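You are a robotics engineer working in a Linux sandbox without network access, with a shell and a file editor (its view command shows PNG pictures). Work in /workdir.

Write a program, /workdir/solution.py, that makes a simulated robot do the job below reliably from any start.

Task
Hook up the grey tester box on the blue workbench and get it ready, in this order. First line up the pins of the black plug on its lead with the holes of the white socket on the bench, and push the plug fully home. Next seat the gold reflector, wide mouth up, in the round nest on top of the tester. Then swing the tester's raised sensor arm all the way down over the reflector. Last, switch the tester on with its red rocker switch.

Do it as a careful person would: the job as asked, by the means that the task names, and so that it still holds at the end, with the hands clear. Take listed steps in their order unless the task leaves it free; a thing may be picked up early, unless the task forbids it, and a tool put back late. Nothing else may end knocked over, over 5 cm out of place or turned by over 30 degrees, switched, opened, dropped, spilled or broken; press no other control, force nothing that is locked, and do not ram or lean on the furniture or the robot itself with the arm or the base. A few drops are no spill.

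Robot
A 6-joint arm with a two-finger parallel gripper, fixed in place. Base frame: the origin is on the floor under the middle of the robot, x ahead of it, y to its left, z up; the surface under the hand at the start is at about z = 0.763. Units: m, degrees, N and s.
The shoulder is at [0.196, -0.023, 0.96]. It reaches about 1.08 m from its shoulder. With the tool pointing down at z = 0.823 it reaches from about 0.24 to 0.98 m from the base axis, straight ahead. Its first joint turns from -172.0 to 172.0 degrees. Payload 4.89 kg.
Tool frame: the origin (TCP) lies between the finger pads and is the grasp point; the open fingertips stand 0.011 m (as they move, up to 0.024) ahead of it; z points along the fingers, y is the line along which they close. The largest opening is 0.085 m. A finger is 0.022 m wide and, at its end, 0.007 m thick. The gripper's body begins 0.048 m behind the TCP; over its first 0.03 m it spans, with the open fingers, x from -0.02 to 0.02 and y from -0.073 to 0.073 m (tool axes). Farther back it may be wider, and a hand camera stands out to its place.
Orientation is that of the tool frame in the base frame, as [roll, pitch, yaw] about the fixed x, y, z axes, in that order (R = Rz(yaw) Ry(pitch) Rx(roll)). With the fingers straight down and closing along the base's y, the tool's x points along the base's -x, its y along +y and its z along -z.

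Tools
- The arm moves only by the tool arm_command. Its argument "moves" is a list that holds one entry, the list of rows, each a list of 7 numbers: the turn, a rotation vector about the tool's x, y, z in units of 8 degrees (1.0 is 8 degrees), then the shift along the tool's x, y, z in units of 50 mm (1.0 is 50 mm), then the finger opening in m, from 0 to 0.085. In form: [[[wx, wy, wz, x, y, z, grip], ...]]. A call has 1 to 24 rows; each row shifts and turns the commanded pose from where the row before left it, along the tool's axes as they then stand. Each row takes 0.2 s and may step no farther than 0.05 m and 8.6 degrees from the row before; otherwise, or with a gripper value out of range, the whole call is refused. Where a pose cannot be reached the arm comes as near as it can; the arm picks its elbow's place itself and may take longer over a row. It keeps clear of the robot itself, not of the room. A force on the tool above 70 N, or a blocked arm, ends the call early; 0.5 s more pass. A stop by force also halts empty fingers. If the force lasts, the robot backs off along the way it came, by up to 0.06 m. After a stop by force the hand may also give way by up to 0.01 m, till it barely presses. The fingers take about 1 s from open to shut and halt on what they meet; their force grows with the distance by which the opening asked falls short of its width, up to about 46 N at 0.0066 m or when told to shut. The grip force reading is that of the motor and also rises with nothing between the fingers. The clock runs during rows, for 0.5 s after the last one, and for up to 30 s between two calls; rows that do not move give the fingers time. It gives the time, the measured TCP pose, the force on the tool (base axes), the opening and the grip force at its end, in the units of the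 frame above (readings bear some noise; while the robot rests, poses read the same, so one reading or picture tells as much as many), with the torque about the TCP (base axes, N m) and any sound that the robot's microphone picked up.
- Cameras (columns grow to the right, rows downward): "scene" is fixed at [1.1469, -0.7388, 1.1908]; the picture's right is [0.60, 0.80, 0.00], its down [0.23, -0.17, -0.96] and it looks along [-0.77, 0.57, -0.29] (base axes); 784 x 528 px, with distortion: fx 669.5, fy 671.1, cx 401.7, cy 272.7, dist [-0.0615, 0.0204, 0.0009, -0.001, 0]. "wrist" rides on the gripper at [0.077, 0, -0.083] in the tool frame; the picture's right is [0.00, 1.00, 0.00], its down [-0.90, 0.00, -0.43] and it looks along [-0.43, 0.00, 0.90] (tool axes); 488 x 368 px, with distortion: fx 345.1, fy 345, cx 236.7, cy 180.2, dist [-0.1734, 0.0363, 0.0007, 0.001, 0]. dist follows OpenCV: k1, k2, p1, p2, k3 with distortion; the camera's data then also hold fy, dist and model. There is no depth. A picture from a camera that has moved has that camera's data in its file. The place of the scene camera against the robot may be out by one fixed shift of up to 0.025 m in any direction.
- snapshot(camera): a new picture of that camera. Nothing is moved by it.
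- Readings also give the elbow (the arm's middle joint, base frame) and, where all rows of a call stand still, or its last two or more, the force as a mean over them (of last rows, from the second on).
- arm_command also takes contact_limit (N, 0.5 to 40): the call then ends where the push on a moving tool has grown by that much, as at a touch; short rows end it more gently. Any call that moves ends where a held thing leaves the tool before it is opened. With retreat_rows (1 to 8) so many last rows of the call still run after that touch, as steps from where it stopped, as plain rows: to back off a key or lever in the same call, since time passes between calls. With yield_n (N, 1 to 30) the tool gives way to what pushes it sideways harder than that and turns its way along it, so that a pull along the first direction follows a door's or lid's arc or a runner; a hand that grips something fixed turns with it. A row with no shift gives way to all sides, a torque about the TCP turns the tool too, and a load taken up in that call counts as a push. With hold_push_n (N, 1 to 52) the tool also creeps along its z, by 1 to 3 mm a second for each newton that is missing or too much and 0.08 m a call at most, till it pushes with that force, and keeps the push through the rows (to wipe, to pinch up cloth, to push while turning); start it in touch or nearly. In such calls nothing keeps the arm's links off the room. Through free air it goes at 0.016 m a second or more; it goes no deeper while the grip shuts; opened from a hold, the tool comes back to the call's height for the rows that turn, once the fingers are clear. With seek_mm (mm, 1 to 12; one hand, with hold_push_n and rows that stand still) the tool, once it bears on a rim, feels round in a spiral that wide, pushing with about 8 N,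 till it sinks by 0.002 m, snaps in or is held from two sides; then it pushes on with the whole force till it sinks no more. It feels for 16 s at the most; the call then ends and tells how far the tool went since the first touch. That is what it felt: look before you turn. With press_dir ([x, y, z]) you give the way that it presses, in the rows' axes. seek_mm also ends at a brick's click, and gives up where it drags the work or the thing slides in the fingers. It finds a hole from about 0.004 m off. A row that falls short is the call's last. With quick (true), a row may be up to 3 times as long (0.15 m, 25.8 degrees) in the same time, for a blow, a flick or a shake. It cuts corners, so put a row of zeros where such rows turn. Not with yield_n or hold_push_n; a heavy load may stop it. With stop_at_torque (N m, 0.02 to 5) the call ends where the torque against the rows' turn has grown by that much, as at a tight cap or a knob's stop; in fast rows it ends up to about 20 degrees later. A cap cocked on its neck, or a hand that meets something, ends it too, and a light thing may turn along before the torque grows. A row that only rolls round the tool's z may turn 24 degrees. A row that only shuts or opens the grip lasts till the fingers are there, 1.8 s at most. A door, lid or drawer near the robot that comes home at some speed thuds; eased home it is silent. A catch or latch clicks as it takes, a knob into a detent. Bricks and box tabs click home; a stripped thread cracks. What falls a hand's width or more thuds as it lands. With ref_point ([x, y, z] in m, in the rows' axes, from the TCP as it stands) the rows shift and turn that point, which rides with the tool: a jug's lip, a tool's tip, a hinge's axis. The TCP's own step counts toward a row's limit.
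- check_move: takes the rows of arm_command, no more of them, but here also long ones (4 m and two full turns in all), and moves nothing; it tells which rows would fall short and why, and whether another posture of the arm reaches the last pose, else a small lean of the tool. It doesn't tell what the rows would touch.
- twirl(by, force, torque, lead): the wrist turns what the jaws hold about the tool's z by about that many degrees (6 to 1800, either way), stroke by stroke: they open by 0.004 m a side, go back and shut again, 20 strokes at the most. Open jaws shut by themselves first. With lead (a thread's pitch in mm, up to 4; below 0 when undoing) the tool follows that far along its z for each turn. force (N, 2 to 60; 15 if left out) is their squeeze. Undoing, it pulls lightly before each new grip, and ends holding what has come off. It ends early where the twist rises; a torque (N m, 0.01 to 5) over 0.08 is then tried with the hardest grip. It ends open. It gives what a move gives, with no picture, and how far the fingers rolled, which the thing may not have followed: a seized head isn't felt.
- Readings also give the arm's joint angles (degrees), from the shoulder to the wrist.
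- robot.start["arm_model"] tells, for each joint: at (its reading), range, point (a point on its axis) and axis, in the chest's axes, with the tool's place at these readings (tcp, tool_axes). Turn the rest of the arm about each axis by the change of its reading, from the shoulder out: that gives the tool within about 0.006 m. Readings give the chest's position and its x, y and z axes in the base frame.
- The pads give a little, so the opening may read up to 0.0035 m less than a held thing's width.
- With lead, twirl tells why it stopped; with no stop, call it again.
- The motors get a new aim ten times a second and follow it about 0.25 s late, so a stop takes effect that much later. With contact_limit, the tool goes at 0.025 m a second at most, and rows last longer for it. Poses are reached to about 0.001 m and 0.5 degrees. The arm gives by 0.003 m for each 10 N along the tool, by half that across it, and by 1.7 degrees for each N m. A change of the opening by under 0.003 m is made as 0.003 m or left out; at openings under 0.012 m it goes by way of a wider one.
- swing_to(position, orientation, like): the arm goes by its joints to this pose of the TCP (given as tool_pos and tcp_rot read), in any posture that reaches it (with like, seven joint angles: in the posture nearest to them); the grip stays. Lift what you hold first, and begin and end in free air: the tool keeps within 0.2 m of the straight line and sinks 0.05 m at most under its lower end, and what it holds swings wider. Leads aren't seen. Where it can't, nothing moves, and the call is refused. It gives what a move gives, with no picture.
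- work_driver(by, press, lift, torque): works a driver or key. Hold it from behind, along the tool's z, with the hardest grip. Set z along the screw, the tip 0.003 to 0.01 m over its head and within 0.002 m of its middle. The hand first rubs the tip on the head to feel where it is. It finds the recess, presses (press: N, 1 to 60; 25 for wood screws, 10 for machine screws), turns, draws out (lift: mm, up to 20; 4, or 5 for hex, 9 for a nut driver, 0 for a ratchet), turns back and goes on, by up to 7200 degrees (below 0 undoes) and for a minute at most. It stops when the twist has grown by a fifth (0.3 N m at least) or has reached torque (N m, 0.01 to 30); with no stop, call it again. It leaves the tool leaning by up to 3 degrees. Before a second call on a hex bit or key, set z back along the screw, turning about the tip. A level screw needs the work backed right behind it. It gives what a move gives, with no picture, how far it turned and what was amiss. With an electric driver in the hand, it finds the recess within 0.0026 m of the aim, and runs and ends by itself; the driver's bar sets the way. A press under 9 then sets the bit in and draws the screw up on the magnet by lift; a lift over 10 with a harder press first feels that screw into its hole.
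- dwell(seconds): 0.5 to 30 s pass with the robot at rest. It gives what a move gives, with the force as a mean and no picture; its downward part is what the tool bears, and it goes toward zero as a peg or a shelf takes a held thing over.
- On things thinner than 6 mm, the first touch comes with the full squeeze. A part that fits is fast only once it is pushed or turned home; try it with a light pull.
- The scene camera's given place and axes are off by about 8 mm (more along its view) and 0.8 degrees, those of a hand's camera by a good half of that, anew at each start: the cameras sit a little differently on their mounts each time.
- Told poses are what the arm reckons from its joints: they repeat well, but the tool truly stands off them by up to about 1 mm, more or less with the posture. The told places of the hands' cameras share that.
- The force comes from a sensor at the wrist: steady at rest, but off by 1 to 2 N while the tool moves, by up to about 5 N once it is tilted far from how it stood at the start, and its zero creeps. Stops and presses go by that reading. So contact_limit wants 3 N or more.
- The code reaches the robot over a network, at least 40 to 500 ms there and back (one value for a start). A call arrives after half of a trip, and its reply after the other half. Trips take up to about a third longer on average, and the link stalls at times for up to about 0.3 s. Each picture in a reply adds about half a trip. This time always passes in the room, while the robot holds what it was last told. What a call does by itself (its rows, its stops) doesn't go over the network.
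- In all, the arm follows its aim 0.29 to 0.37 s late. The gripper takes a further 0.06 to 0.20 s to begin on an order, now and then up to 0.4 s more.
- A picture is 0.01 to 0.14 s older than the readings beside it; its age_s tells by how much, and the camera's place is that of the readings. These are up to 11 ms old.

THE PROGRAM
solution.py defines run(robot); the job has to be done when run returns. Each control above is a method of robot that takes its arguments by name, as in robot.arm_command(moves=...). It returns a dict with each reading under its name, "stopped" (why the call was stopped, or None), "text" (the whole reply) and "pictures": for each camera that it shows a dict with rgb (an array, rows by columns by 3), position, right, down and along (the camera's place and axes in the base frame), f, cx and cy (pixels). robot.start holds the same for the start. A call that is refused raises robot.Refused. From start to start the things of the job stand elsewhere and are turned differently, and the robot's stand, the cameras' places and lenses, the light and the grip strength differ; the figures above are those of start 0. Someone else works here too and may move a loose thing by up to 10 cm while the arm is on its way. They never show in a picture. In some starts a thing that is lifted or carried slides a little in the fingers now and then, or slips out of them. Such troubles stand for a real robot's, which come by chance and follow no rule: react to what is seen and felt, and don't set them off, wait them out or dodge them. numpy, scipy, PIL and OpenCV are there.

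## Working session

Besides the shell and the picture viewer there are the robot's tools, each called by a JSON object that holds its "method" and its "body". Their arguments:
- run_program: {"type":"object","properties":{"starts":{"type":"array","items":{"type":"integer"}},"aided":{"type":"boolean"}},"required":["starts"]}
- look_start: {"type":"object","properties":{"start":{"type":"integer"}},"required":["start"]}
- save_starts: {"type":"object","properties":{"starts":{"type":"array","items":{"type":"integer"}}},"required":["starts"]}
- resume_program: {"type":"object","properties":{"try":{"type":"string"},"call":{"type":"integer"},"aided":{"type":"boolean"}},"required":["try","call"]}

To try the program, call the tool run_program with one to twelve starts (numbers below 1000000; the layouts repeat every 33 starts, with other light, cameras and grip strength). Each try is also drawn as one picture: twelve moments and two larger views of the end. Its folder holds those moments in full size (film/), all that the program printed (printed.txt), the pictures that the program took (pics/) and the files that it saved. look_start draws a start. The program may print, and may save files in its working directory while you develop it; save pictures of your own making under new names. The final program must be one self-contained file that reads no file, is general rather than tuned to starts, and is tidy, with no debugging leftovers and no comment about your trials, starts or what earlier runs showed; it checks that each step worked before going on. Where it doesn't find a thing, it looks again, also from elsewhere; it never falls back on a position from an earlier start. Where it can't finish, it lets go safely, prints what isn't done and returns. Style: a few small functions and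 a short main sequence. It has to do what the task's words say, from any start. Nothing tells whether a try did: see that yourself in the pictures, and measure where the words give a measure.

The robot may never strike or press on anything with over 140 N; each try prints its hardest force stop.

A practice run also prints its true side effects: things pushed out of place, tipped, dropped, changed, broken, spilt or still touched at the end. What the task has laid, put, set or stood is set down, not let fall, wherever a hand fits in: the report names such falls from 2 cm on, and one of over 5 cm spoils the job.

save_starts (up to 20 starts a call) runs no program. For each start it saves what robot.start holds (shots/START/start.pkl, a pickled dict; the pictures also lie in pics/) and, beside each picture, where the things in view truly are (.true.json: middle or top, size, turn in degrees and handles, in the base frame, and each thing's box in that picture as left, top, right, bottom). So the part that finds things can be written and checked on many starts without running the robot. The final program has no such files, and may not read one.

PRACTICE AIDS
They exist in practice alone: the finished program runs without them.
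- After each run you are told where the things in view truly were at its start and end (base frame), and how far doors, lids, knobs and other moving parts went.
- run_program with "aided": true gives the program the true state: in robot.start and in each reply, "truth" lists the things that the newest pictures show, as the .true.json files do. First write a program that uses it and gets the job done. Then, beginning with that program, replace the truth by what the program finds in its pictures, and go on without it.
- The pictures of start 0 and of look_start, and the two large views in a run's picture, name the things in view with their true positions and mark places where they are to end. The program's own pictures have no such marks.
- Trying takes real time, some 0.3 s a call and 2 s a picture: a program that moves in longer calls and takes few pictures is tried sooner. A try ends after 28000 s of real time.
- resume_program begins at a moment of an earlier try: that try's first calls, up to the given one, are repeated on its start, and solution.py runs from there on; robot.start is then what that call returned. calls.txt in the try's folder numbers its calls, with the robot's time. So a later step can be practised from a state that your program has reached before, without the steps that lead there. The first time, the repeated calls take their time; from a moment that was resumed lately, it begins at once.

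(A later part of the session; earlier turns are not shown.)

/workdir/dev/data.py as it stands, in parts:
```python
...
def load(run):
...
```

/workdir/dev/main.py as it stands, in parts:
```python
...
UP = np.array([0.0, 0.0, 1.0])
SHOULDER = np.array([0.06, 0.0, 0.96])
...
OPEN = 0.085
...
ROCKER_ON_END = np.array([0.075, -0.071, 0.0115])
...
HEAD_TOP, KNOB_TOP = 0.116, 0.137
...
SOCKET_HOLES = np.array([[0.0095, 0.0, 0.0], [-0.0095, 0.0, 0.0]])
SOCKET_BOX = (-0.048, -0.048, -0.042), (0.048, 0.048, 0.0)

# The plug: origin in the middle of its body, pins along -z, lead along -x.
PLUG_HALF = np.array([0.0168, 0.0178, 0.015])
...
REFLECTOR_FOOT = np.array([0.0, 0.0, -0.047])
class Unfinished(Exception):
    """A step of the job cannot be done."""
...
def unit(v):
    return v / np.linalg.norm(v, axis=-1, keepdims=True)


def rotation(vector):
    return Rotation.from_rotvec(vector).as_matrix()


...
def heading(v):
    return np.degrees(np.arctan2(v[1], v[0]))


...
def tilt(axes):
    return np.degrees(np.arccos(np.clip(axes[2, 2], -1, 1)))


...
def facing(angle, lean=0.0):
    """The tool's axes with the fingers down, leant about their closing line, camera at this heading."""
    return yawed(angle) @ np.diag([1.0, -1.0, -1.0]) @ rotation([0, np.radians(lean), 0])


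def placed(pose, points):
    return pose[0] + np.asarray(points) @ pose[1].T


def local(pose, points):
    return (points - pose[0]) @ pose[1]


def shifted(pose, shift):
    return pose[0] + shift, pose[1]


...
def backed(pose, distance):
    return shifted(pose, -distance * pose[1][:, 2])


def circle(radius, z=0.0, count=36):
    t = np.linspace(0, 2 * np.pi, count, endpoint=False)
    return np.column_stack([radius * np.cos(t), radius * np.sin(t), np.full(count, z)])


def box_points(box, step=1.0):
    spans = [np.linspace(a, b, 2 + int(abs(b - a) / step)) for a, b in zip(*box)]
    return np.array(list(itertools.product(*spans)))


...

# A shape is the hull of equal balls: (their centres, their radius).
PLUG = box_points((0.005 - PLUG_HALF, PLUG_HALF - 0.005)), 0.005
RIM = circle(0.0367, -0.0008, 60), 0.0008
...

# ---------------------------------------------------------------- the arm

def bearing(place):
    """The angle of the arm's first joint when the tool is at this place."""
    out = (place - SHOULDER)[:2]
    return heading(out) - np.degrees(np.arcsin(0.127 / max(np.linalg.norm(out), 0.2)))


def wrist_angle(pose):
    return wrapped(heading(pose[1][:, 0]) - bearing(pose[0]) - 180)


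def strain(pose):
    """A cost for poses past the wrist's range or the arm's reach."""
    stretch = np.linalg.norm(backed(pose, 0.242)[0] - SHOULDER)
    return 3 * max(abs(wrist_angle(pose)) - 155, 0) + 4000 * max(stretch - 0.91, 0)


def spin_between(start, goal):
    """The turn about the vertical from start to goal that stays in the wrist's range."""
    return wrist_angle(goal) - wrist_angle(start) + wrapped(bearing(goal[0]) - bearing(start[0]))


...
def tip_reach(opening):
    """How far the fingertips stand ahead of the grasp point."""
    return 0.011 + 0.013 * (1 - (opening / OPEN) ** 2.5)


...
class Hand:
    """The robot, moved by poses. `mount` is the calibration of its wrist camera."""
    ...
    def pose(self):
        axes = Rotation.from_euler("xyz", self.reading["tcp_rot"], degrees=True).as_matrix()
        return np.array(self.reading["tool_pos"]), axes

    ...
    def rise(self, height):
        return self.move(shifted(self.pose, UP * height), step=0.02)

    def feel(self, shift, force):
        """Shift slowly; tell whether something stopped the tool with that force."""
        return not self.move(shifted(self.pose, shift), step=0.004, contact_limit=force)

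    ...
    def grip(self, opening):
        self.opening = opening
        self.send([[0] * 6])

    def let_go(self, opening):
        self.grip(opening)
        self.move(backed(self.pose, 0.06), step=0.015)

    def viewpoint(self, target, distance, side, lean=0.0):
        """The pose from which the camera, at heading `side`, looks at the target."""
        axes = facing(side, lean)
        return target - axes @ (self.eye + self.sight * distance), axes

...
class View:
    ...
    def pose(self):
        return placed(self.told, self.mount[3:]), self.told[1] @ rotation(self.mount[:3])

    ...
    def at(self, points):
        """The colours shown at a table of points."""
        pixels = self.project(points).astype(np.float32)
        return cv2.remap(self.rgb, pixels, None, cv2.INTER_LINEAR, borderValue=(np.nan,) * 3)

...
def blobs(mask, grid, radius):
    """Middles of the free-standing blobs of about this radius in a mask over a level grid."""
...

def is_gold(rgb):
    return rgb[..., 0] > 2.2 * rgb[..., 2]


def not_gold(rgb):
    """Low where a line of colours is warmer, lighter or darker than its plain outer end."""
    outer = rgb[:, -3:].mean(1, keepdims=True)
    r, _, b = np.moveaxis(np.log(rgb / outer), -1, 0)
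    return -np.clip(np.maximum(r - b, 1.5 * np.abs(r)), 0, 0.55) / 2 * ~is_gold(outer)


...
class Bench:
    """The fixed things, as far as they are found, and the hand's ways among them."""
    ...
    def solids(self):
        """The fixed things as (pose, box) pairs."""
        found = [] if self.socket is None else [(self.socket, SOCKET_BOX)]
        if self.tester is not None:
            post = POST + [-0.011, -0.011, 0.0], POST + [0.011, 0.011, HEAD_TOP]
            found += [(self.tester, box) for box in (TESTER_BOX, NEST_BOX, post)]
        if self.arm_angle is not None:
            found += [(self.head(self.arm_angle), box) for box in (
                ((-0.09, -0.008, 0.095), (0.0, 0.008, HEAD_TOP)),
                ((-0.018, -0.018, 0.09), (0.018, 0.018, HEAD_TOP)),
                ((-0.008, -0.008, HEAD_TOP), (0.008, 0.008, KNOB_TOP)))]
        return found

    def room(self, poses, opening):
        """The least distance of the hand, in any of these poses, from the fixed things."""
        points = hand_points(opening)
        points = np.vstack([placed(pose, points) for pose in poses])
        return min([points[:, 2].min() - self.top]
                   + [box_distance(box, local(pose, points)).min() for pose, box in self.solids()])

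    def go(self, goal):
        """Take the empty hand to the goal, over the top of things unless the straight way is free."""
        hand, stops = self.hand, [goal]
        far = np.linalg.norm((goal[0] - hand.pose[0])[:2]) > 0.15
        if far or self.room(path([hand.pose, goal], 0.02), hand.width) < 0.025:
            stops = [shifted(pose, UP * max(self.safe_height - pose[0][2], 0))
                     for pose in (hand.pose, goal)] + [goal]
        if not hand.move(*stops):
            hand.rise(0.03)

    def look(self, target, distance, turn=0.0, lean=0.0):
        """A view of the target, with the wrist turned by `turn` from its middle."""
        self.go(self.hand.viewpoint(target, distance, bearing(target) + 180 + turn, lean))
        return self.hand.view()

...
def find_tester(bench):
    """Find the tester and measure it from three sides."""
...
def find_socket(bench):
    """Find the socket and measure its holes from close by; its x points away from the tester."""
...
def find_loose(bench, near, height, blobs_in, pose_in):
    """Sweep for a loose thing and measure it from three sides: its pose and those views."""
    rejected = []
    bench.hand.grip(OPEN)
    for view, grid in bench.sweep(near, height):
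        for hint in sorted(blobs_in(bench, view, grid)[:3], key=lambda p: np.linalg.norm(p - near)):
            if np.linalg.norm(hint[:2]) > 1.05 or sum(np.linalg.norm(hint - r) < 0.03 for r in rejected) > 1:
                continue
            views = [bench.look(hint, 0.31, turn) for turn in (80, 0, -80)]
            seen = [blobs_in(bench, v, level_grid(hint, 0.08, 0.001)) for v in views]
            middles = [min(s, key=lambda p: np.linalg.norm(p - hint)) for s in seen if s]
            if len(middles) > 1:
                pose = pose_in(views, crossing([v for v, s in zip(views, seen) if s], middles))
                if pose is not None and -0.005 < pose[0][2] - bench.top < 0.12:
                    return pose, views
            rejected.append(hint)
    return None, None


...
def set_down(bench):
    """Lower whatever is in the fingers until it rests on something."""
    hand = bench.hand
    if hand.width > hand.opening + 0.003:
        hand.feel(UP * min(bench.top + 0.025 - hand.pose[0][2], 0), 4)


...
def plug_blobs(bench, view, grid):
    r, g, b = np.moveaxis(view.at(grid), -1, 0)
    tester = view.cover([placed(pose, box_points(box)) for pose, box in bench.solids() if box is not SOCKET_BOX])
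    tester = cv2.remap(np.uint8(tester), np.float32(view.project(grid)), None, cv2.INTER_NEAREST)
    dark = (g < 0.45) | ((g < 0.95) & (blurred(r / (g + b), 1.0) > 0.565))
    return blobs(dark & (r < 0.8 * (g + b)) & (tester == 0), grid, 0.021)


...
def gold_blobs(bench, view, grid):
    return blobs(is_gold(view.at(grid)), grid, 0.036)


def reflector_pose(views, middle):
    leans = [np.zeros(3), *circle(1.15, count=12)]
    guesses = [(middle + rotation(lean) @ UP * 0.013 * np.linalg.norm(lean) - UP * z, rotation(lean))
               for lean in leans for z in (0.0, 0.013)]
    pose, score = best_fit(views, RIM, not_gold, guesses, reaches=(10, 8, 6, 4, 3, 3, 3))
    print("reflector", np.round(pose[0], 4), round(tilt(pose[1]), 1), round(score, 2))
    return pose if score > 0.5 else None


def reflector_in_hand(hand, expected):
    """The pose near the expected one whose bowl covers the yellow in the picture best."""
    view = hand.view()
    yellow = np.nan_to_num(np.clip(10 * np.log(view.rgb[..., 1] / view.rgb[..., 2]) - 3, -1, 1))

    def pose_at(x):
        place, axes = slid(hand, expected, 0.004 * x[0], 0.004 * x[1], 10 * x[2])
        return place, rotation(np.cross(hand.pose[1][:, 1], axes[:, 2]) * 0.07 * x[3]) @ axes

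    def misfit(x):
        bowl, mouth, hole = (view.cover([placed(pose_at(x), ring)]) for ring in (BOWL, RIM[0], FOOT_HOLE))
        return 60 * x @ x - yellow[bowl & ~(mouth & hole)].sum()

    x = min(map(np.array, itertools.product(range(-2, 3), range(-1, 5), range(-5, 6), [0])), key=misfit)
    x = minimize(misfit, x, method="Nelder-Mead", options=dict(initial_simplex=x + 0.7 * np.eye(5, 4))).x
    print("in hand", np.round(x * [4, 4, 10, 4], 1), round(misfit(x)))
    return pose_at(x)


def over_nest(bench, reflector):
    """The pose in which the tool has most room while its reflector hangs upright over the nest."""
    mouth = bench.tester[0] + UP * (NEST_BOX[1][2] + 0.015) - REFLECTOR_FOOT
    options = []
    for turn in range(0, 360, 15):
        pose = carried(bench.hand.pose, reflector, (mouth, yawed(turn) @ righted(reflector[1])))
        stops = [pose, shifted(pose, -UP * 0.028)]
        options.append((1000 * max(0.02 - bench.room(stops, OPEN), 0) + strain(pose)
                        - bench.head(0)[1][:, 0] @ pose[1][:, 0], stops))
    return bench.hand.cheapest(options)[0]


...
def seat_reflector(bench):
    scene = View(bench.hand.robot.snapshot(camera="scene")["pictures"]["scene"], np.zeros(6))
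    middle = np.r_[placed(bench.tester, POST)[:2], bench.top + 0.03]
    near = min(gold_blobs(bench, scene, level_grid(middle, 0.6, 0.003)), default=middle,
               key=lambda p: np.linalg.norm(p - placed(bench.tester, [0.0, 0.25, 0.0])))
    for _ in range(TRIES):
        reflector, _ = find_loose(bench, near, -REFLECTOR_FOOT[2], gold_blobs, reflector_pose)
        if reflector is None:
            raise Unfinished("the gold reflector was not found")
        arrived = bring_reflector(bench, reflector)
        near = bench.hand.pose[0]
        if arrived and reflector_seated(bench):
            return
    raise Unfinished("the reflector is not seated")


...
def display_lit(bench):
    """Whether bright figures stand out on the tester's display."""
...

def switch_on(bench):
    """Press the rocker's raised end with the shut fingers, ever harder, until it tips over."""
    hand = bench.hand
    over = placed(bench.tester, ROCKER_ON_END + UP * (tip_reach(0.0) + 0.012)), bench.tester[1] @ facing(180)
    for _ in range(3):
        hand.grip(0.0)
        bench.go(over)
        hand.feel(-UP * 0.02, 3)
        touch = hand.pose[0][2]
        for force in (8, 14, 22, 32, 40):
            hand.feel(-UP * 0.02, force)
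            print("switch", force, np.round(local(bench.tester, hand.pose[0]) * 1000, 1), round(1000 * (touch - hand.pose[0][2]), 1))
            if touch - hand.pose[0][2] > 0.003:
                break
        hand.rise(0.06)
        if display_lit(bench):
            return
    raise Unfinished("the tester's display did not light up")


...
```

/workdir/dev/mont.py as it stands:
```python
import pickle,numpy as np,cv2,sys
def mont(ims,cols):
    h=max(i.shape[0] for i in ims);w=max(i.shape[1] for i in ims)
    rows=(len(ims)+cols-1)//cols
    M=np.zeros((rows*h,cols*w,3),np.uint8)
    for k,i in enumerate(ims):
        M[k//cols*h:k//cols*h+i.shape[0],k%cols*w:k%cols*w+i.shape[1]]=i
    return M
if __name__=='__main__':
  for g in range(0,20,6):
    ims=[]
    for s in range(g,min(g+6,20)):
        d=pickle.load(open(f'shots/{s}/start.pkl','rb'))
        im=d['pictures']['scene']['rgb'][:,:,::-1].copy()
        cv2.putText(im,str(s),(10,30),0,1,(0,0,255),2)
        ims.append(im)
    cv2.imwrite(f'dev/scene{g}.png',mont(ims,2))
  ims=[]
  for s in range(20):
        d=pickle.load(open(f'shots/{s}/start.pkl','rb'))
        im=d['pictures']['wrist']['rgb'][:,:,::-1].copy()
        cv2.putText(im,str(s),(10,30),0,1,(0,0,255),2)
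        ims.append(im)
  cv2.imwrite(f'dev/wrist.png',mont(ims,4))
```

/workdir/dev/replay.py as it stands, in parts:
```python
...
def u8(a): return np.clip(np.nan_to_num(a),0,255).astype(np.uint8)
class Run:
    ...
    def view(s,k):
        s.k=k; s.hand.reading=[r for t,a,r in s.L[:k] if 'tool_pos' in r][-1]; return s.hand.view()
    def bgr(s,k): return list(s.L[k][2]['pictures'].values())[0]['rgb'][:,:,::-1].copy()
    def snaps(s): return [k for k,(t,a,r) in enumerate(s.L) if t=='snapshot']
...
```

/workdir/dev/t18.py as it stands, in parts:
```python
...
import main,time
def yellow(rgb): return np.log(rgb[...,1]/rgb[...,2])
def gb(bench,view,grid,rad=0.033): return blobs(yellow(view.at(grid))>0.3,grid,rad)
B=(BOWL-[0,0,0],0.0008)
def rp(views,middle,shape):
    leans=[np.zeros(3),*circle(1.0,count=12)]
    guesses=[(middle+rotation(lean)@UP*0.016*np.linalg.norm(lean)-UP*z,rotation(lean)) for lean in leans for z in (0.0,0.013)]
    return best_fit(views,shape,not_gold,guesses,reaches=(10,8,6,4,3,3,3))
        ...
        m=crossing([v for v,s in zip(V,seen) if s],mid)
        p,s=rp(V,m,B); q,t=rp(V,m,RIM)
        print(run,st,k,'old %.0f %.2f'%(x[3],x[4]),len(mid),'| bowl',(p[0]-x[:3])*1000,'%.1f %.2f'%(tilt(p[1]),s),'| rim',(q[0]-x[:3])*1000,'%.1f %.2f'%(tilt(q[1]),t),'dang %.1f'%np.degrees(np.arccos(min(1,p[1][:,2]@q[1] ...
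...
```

View /workdir/dev/m0.png

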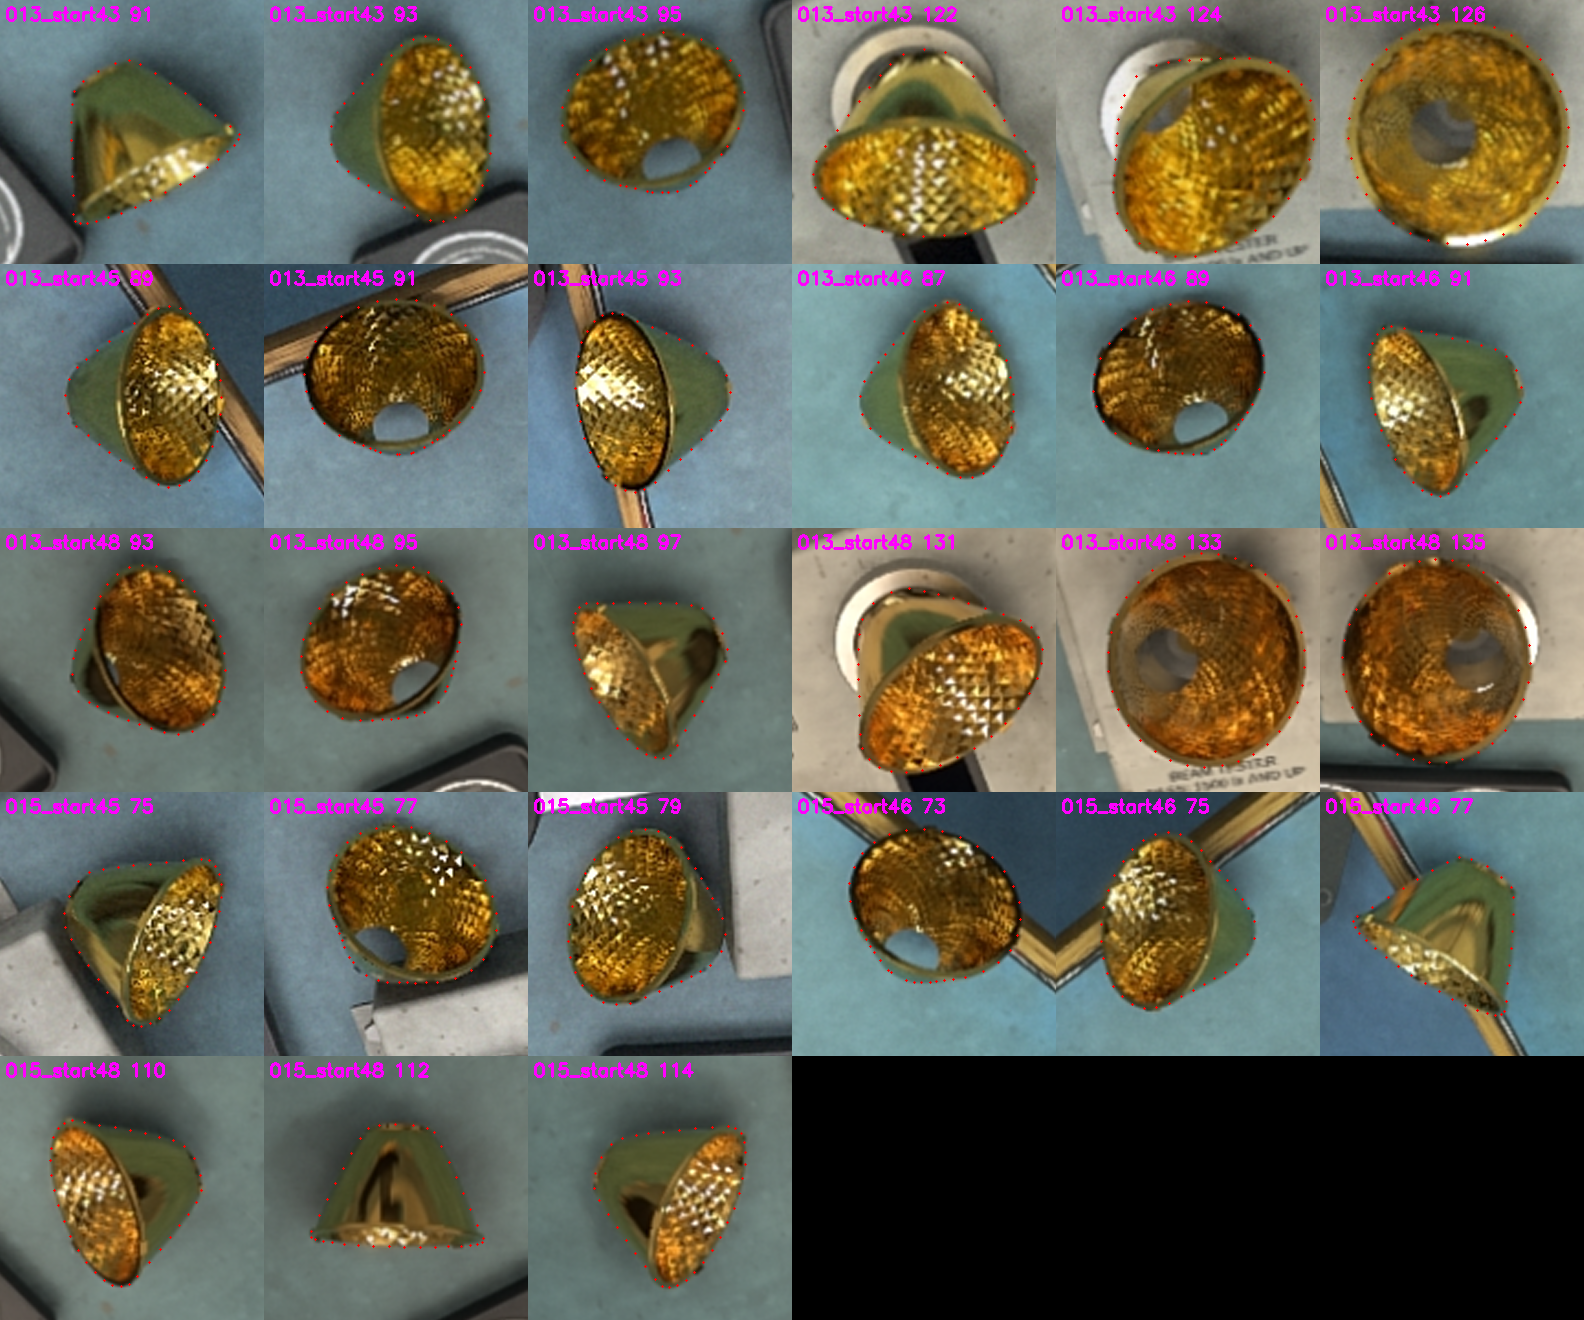

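```bash
cd /workdir/dev; cat > t19.py <<'E'
from replay import *
R=Run(15,49); T=R.bench.tester
# bench-plane mosaic in the tester frame
xs=np.arange(-0.65,0.95,0.00125); ys=np.arange(0.55,-0.5,-0.00125)
G=placed(T,np.stack([*np.meshgrid(xs,ys),np.full((len(ys),len(xs)),-0.045)],-1))
best=np.full(G.shape[:2],9.0); out=np.zeros(G.shape)
for k in R.snaps():
    if 'wrist' not in R.L[k][2]['pictures']: continue
    v=R.view(k)
    if v.pose[0][2]-R.bench.top<0.3: continue
    c=v.at(G); q=local(v.pose,G); d=np.linalg.norm((G-v.pose[0])[...,:2],axis=-1)
    ok=np.isfinite(c[...,0])&(d<best)&(q[...,2]>0.1)
    out[ok]=c[ok]; best[ok]=d[ok]
im=u8(out*[80,110,115])[:,:,::-1].copy()
for x in np.arange(-0.6,0.95,0.1):
    for y in np.arange(-0.5,0.55,0.1):
        p=(int((x+0.65)/0.00125),int((0.55-y)/0.00125)); cv2.circle(im,p,2,(0,0,255),-1)
        if abs(y)<1e-6 or abs(x)<1e-6: cv2.putText(im,'%.1f'%(x+y),p,0,0.4,(0,0,255),1)
cv2.imwrite('m0.png',im)
E
python t19.py; grep -c "out of reach" ../runs/011_start8/calls.txt; python - <<'E'
import pickle,glob
for d in sorted(glob.glob('/workdir/runs/01[12]*')):
    L=pickle.load(open(d+'/log.pkl','rb'))
    print(d[-11:],[(k,r['text'][r['text'].index('out of reach')+48:][:70]) for k,(t,a,r) in enumerate(L) if 'out of reach' in r.get('text','')])
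E
```

```text
0
011_start17 []
011_start18 []
011_start19 []
/011_start8 [(28, 'row 10 (row 10: joint 3 at its end (1 is at the shoulder); short by 0.')]
012_start33 []
012_start34 []
012_start35 []
012_start36 []
012_start37 [(31, 'row 5 (row 5: joint 3 at its end (1 is at the shoulder); short by 0.02')]
012_start38 []
012_start39 []
012_start40 []
012_start41 [(34, 'row 11 (row 11: joint 3 at its end (1 is at the shoulder); short by 0.')]
012_start42 []
```

View /workdir/dev/m0.png

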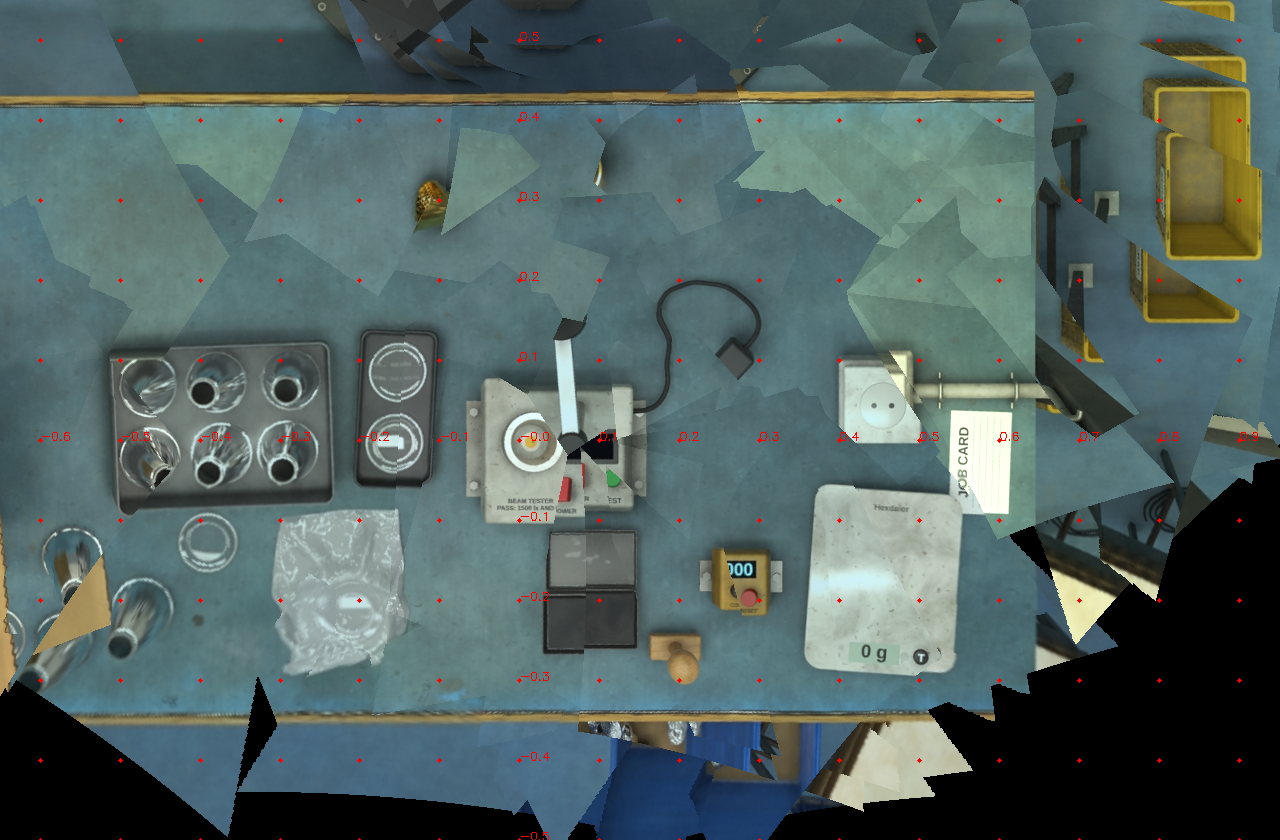

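```bash
cd /workdir/dev; python - <<'E'
s=open('main.py').read()
def rep(a,b,n=1):
    global s
    assert s.count(a)==n,(a,s.count(a))
    s=s.replace(a,b)
def between(a,b,new):
    global s
    i=s.index(a); j=s.index(b,i) if b else len(s); s=s[:i]+new+s[j:]
between("# A shape is the hull","\n\n# ---------------------------------------------------------------- the arm",'''MOUTH = circle(0.0367, -0.0008, 60)
FOOT_HOLE = circle(0.0125, REFLECTOR_FOOT[2])

# A shape is the hull of equal balls: (their centres, their radius).
PLUG = box_points((0.005 - PLUG_HALF, PLUG_HALF - 0.005)), 0.005
BOWL = np.vstack([MOUTH, circle(0.029, -0.018), circle(0.0205, -0.036), circle(0.0145, -0.047)]), 0.0008
HEAD = np.vstack([circle(0.016, 0.094), circle(0.016, HEAD_TOP - 0.002)]), 0.002
''')
rep("(BOWL, RIM[0], FOOT_HOLE)","(BOWL[0], MOUTH, FOOT_HOLE)")
s=s.replace("RIM, not_gold","BOWL, not_gold")
rep('''def is_gold(rgb):
    return rgb[..., 0] > 2.2 * rgb[..., 2]
''','''def yellow(rgb):
    """From -1 on blue and grey things to 1 on gold, whatever the gold mirrors."""
    return np.nan_to_num(np.clip(10 * np.log(rgb[..., 1] / rgb[..., 2]) - 3, -1, 1))
''')
rep("/ 2 * ~is_gold(outer)","/ 2 * (outer[..., 0] < 2.2 * outer[..., 2])")
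rep("blobs(is_gold(view.at(grid)), grid, 0.036)","blobs(yellow(view.at(grid)) > 0, grid, 0.034)")
rep("    yellow = np.nan_to_num(np.clip(10 * np.log(view.rgb[..., 1] / view.rgb[..., 2]) - 3, -1, 1))\n","    gold = yellow(view.rgb)\n")
rep("yellow[bowl & ~","gold[bowl & ~")
rep("whose bowl covers the yellow in","whose bowl covers the gold in")
rep('''    leans = [np.zeros(3), *circle(1.15, count=12)]
    guesses = [(middle + rotation(lean) @ UP * 0.013 * np.linalg.norm(lean) - UP * z, rotation(lean))
               for lean in leans for z in (0.0, 0.013)]
''','''    leans = [np.zeros(3), *circle(0.55, count=6), *circle(1.0, count=12), np.array([np.pi, 0, 0])]
    guesses = [(middle + rotation(lean) @ UP * out - UP * 0.008, rotation(lean))
               for lean in leans for out in (-0.008, 0.006, 0.02)]
''')
between("def strain(pose):","def spin_between",'''def overreach(pose):
    return max(np.linalg.norm(backed(pose, 0.242)[0] - SHOULDER) - 0.9, 0)


def in_reach(pose):
    """The pose, drawn back toward the shoulder if it lies too far out."""
    return shifted(pose, -1.1 * overreach(pose) * unit((pose[0] - SHOULDER) * [1, 1, 0]))


def strain(pose):
    """A cost for poses at the end of the wrist's range or the arm's reach."""
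    return 3 * max(abs(wrist_angle(pose)) - 155, 0) + 4000 * max(overreach(pose) - 0.01, 0)


''')
rep('''            stops = [shifted(pose, UP * max(self.safe_height - pose[0][2], 0))
''','''            stops = [in_reach(shifted(pose, UP * max(self.safe_height - pose[0][2], 0)))
''')
rep("self.go(self.hand.viewpoint(target, distance, bearing(target) + 180 + turn, lean))","self.go(in_reach(self.hand.viewpoint(target, distance, bearing(target) + 180 + turn, lean)))")
rep("np.linalg.norm(hint[:2]) > 1.05","np.linalg.norm(hint[:2]) > 1.02")
rep('''SOCKET_BOX = (-0.048, -0.048, -0.042), (0.048, 0.048, 0.0)
''','''SOCKET_BOX = (-0.048, -0.048, -0.042), (0.048, 0.048, 0.0)
CONDUIT_BOX = (0.048, -0.01, -0.042), (0.2, 0.01, -0.02)
''')
rep("[(self.socket, SOCKET_BOX)]","[(self.socket, SOCKET_BOX), (self.socket, CONDUIT_BOX)]")
rep("for pose, box in bench.solids() if box is not SOCKET_BOX])","for pose, box in bench.solids() if pose is not bench.socket])")
rep('''        stops = [pose, shifted(pose, -UP * 0.028)]
        options.append((1000 * max(0.02 - bench.room(stops, OPEN), 0) + strain(pose)
''','''        stops = [pose, shifted(pose, -UP * 0.028), backed(pose, 0.06)]
        options.append((1000 * max(0.02 - bench.room(stops, OPEN), 0) + strain(stops[-1])
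''')
between("def switch_on(bench):",None,'''def press_rocker(hand):
    """Press ever harder, until the rocker has tipped and gives no more."""
    hand.feel(-UP * 0.02, 3)
    heights = [hand.pose[0][2]]
    for force in (10, 16, 24, 32, 40):
        hand.feel(-UP * 0.02, force)
        heights.append(hand.pose[0][2])
        print("switch", force, round(1000 * (heights[0] - heights[-1]), 1))
        if heights[0] - heights[-1] > 0.002 and heights[-2] - heights[-1] < 0.0008:
            return


def switch_on(bench):
    hand = bench.hand
    for _ in range(3):
        hand.grip(0.0)
        bench.go((placed(bench.tester, ROCKER_ON_END + UP * (tip_reach(0.0) + 0.012)),
                  bench.tester[1] @ facing(180)))
        press_rocker(hand)
        hand.rise(0.06)
        if display_lit(bench):
            return
    raise Unfinished("the tester's display did not light up")


# ---------------------------------------------------------------- the job

def find_fixtures(bench):
    find_tester(bench)
    find_socket(bench)
    print("found", np.round(bench.tester[0], 4), np.round(bench.socket[0], 4), bench.arm_angle, np.round(bench.hand.mount * 1000, 2), round(heading(bench.tester[1][:, 0]), 2), round(heading(bench.socket[1][:, 0]), 2))


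def give_up(bench, steps, why):
    print(f"Stopped: {why}. Not done:", ", ".join(step.__name__.replace("_", " ") for step in steps))
    set_down(bench)
    bench.hand.let_go(OPEN)


def run(robot):
    bench = Bench(Hand(robot))
    steps = [find_fixtures, plug_in, seat_reflector, swing_sensor_arm, switch_on]
    for done, step in enumerate(steps):
        try:
            step(bench)
        except (Unfinished, robot.Refused) as why:
            return give_up(bench, steps[done:], why)
''')
open('main.py','w').write(s)
E
grep -n "RIM\|is_gold" main.py; python - <<'E'
import re
s=open('/workdir/dev/t18.py').read()
s=s.replace("p,s=rp(V,m,B); q,t=rp(V,m,RIM)","p,s=rp(V,m,BOWL); t0=time.time(); q=reflector_pose(V,m) or p; t=time.time()-t0").replace("B=(BOWL-[0,0,0],0.0008)","B=BOWL; main.print=lambda *a:print(a[-1],end=' ')")
open('/workdir/dev/t18.py','w').write(s)
E
python t18.py | cut -c1-140 | head -38
```

```text
0.9 11 8 56 old 1 0.90 3 | bowl [ 0.1 -0.  -0.1] 1.1 0.90 | rim [0.  0.1 0. ] 1.3 0.95 dang 0.2 mid [-0.1  0.1 16.7]
0.68 11 8 78 old 2 0.70 3 | bowl [ 0. -0. -0.] 1.7 0.68 | rim [ 0. -0. -0.] 1.8 0.90 dang 0.1 mid [-0.9 -1.3  4.3]
0.9 11 17 62 old 1 0.90 3 | bowl [0. 0. 0.] 1.2 0.90 | rim [0.  0.1 0.3] 1.4 0.97 dang 0.2 mid [ 0.9 -0.2 17. ]
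0.61 11 17 84 old 3 0.62 3 | bowl [0.  0.  0.1] 2.5 0.62 | rim [0.  0.  0.1] 2.7 0.96 dang 0.2 mid [ 0.1 -5.  -0.8]
0.88 12 33 58 old 1 0.87 3 | bowl [-0. -0. -0.] 0.5 0.87 | rim [-0.  -0.  -0.2] 0.8 1.01 dang 0.5 mid [ 0.8 -0.8 18.5]
0.68 12 33 80 old 2 0.68 3 | bowl [ 0.  0. -0.] 1.4 0.68 | rim [ 0.  0. -0.] 1.5 0.95 dang 0.1 mid [ 2.  -2.7 -6.5]
0.92 12 36 60 old 1 0.92 3 | bowl [ 0.1 -0.1 -0.2] 0.5 0.92 | rim [ 0.1 -0.1 -0.2] 0.5 0.93 dang 0.0 mid [ 0.1 -0.7 16.4]
0.68 12 36 82 old 2 0.63 3 | bowl [-0.1  0.1 -0.1] 2.1 0.63 | rim [ 0.   0.1 -0.5] 1.5 0.92 dang 1.4 mid [ 1.6 -4.9 -0.8]
0.83 12 40 57 old 0 0.83 3 | bowl [ 0. -0. -0.] 0.5 0.83 | rim [ 0.  -0.  -0.1] 0.5 0.98 dang 0.0 mid [ 1.3 -1.6 16.7]
0.63 12 40 79 old 2 0.66 3 | bowl [-0.1  0.1  0. ] 1.7 0.62 | rim [-0.1  0.1  0.1] 1.4 0.94 dang 0.3 mid [ 1.4 -2.8 -8.6]
0.74 13 43 95 old 58 0.66 3 | bowl [0.3 0.5 0.5] 58.9 0.74 | rim [0.3 0.4 0.5] 58.7 0.94 dang 0.2 mid [ -6.1  -7.5 -16.7]
0.71 13 43 126 old 36 0.57 3 | bowl [-1.6 -0.2 -1.7] 30.6 0.70 | rim [-1.5 -0.1 -1.7] 30.7 0.99 dang 0.1 mid [ -1.5  -6.  -17.3]
0.92 13 44 81 old 1 0.92 3 | bowl [-0.  -0.1 -0. ] 0.9 0.92 | rim [-0.  -0.1 -0. ] 0.9 0.94 dang 0.1 mid [-0.  -0.6 16.4]
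0.88 13 44 99 old 1 0.89 3 | bowl [ 0.  -0.3 -0.2] 0.3 0.89 | rim [-0.  -0.2 -0.3] 0.8 0.93 dang 0.6 mid [ 0.4 -1.3 16.8]
0.66 13 45 93 old 58 0.61 3 | bowl [-0.2  0.5  0.9] 59.2 0.66 | rim [-0.2  0.5  0.9] 59.2 0.92 dang 0.0 mid [ 2.7 -6.2 -8.5]
0.87 13 46 73 old 1 0.87 3 | bowl [-0. -0.  0.] 1.0 0.86 | rim [-0.  -0.  -0.1] 0.8 0.97 dang 0.4 mid [ 0.4 -0.7 17.5]
0.83 13 46 91 old 58 0.76 3 | bowl [-0.4  0.6  0.6] 59.7 0.82 | rim [-0.4  0.5  0.6] 59.6 1.00 dang 0.1 mid [ 4.4 -6.6 -8.6]
0.88 13 48 79 old 1 0.88 3 | bowl [-0.  0. -0.] 0.8 0.88 | rim [-0.  0. -0.] 0.7 0.91 dang 0.0 mid [ 0.7 -1.1 17. ]
0.83 13 48 97 old 57 0.73 3 | bowl [-0.1  0.3 -0. ] 58.4 0.83 | rim [-0.1  0.3 -0. ] 58.4 0.90 dang 0.0 mid [ 5.4 -5.8 -9.2]
0.7 13 48 135 old 34 0.70 3 | bowl [-0.   0.  -0.1] 34.6 0.69 | rim [-0.   0.  -0.2] 34.4 0.91 dang 0.2 mid [-4.2 -3.2  8.8]
0.8 15 45 79 old 58 0.70 3 | bowl [-0.1  0.5  0.4] 58.9 0.80 | rim [-0.1  0.6  0.3] 59.2 0.97 dang 0.2 mid [ 1.5 -8.2 -8.2]
0.88 15 46 57 old 1 0.88 3 | bowl [-0.  0.  0.] 0.7 0.87 | rim [-0.1 -0.  -0.2] 0.9 0.97 dang 0.3 mid [ 0.7 -0.8 17.6]
0.71 15 46 77 old 58 0.63 3 | bowl [-0.6  0.3  0.8] 59.1 0.71 | rim [-0.5  0.3  0.8] 59.0 0.99 dang 0.1 mid [  8.7  -4.4 -15.8]
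0.88 15 48 82 old 1 0.88 3 | bowl [-0.1  0.1 -0.2] 1.8 0.89 | rim [-0.  0. -0.] 0.8 1.00 dang 1.1 mid [ 1.  -1.  17.4]
0.79 15 48 114 old 59 0.69 3 | bowl [ 0.3 -0.6  0.5] 59.5 0.80 | rim [ 0.3 -0.6  0.4] 59.4 0.98 dang 0.1 mid [-3.6 13.7 -7.7]
0.23 15 49 92 old 59 0.26 2 | bowl [-41.6 -40.7  55. ] 58.4 0.20 | rim [-41.6 -40.7  55. ] 58.4 0.99 dang 0.0 mid [-48.2 -39.3  51.6]
0.23 15 49 129 old 100 0.31 2 | bowl [30.5  4.4 -3. ] 117.8 0.13 | rim [30.5  4.4 -3. ] 117.8 0.91 dang 0.0 mid [22.  49.7 60.2]
0.23 15 49 157 old 63 0.19 2 | bowl [-12.6  10.4  21.4] 62.8 0.17 | rim [-12.6  10.4  21.4] 62.8 0.95 dang 0.0 mid [-5.3  3.1 10.6]
0.22 15 49 177 old 79 0.23 2 | bowl [-39.8 -55.8  12.6] 90.4 0.16 | rim [-39.8 -55.8  12.6] 90.4 0.94 dang 0.0 mid [ -7.9 -46.7   2.3]
0.16 15 49 191 old 89 0.21 2 | bowl [-18.6  13.   -4.5] 41.9 0.13 | rim [-18.6  13.   -4.5] 41.9 0.93 dang 0.0 mid [-12.4  23.   -8.2]
0.92 15 50 59 old 1 0.91 3 | bowl [ 0. -0. -0.] 0.5 0.92 | rim [ 0. -0.  0.] 0.7 0.98 dang 0.2 mid [ 0.9 -0.1 16.2]
0.18 15 50 103 old 108 0.40 2 | bowl [-60.  -55.9 255.6] 35.1 0.15 | rim [-60.  -55.9 255.6] 35.1 0.99 dang 0.0 mid [-56.7 -61.2 255.8]
0.19 15 50 140 old 94 0.17 2 | bowl [-26.3 -36.4  -5.4] 39.1 0.12 | rim [-26.3 -36.4  -5.4] 39.1 1.04 dang 0.0 mid [-30.4 -28.8   2.5]
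0.23 15 50 148 old 72 0.20 2 | bowl [19.2  5.2  4.4] 50.2 0.24 | rim [19.2  5.2  4.4] 50.2 0.99 dang 0.0 mid [9.4 9.9 4.6]
0.21 15 50 162 old 96 0.26 2 | bowl [15.7 23.6 17.9] 35.2 0.18 | rim [15.7 23.6 17.9] 35.2 1.05 dang 0.0 mid [-21.2  19.9  40. ]
0.16 15 50 168 old 94 0.21 2 | bowl [-39.5  38.7  20.6] 97.3 0.14 | rim [-39.5  38.7  20.6] 97.3 1.02 dang 0.0 mid [-1.6 31.3 32. ]
0.17 15 50 174 old 103 0.21 2 | bowl [ -18.2  -78.8 -106. ] 136.0 0.13 | rim [ -18.2  -78.8 -106. ] 136.0 0.99 dang 0.0 mid [  26.   -31.6 -
49 71 [[0.34, -0.283, 0.815]]
```

```bash
cd /workdir/dev; python - <<'E'
s=open('main.py').read()
def rep(a,b,n=1):
    global s
    assert s.count(a)==n,(a,s.count(a))
    s=s.replace(a,b)
rep('''round(tilt(pose[1]), 1), round(score, 2))
    return pose if score > 0.5 else None''','''round(tilt(pose[1]), 1), round(score, 2))
    return pose if score > 0.45 else None''')
rep('''            raise Unfinished("the gold reflector was not found")
''','''            raise Unfinished("the gold reflector was not found")
        if tilt(reflector[1]) > 110:
            raise Unfinished("the reflector lies mouth down")
''')
open('main.py','w').write(s)
E
cd ..; (cat dev/main.py; echo "DROP=(1,1)"; cat dev/wrapdrop.py) > solution.py
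```

```text
(no output)
```

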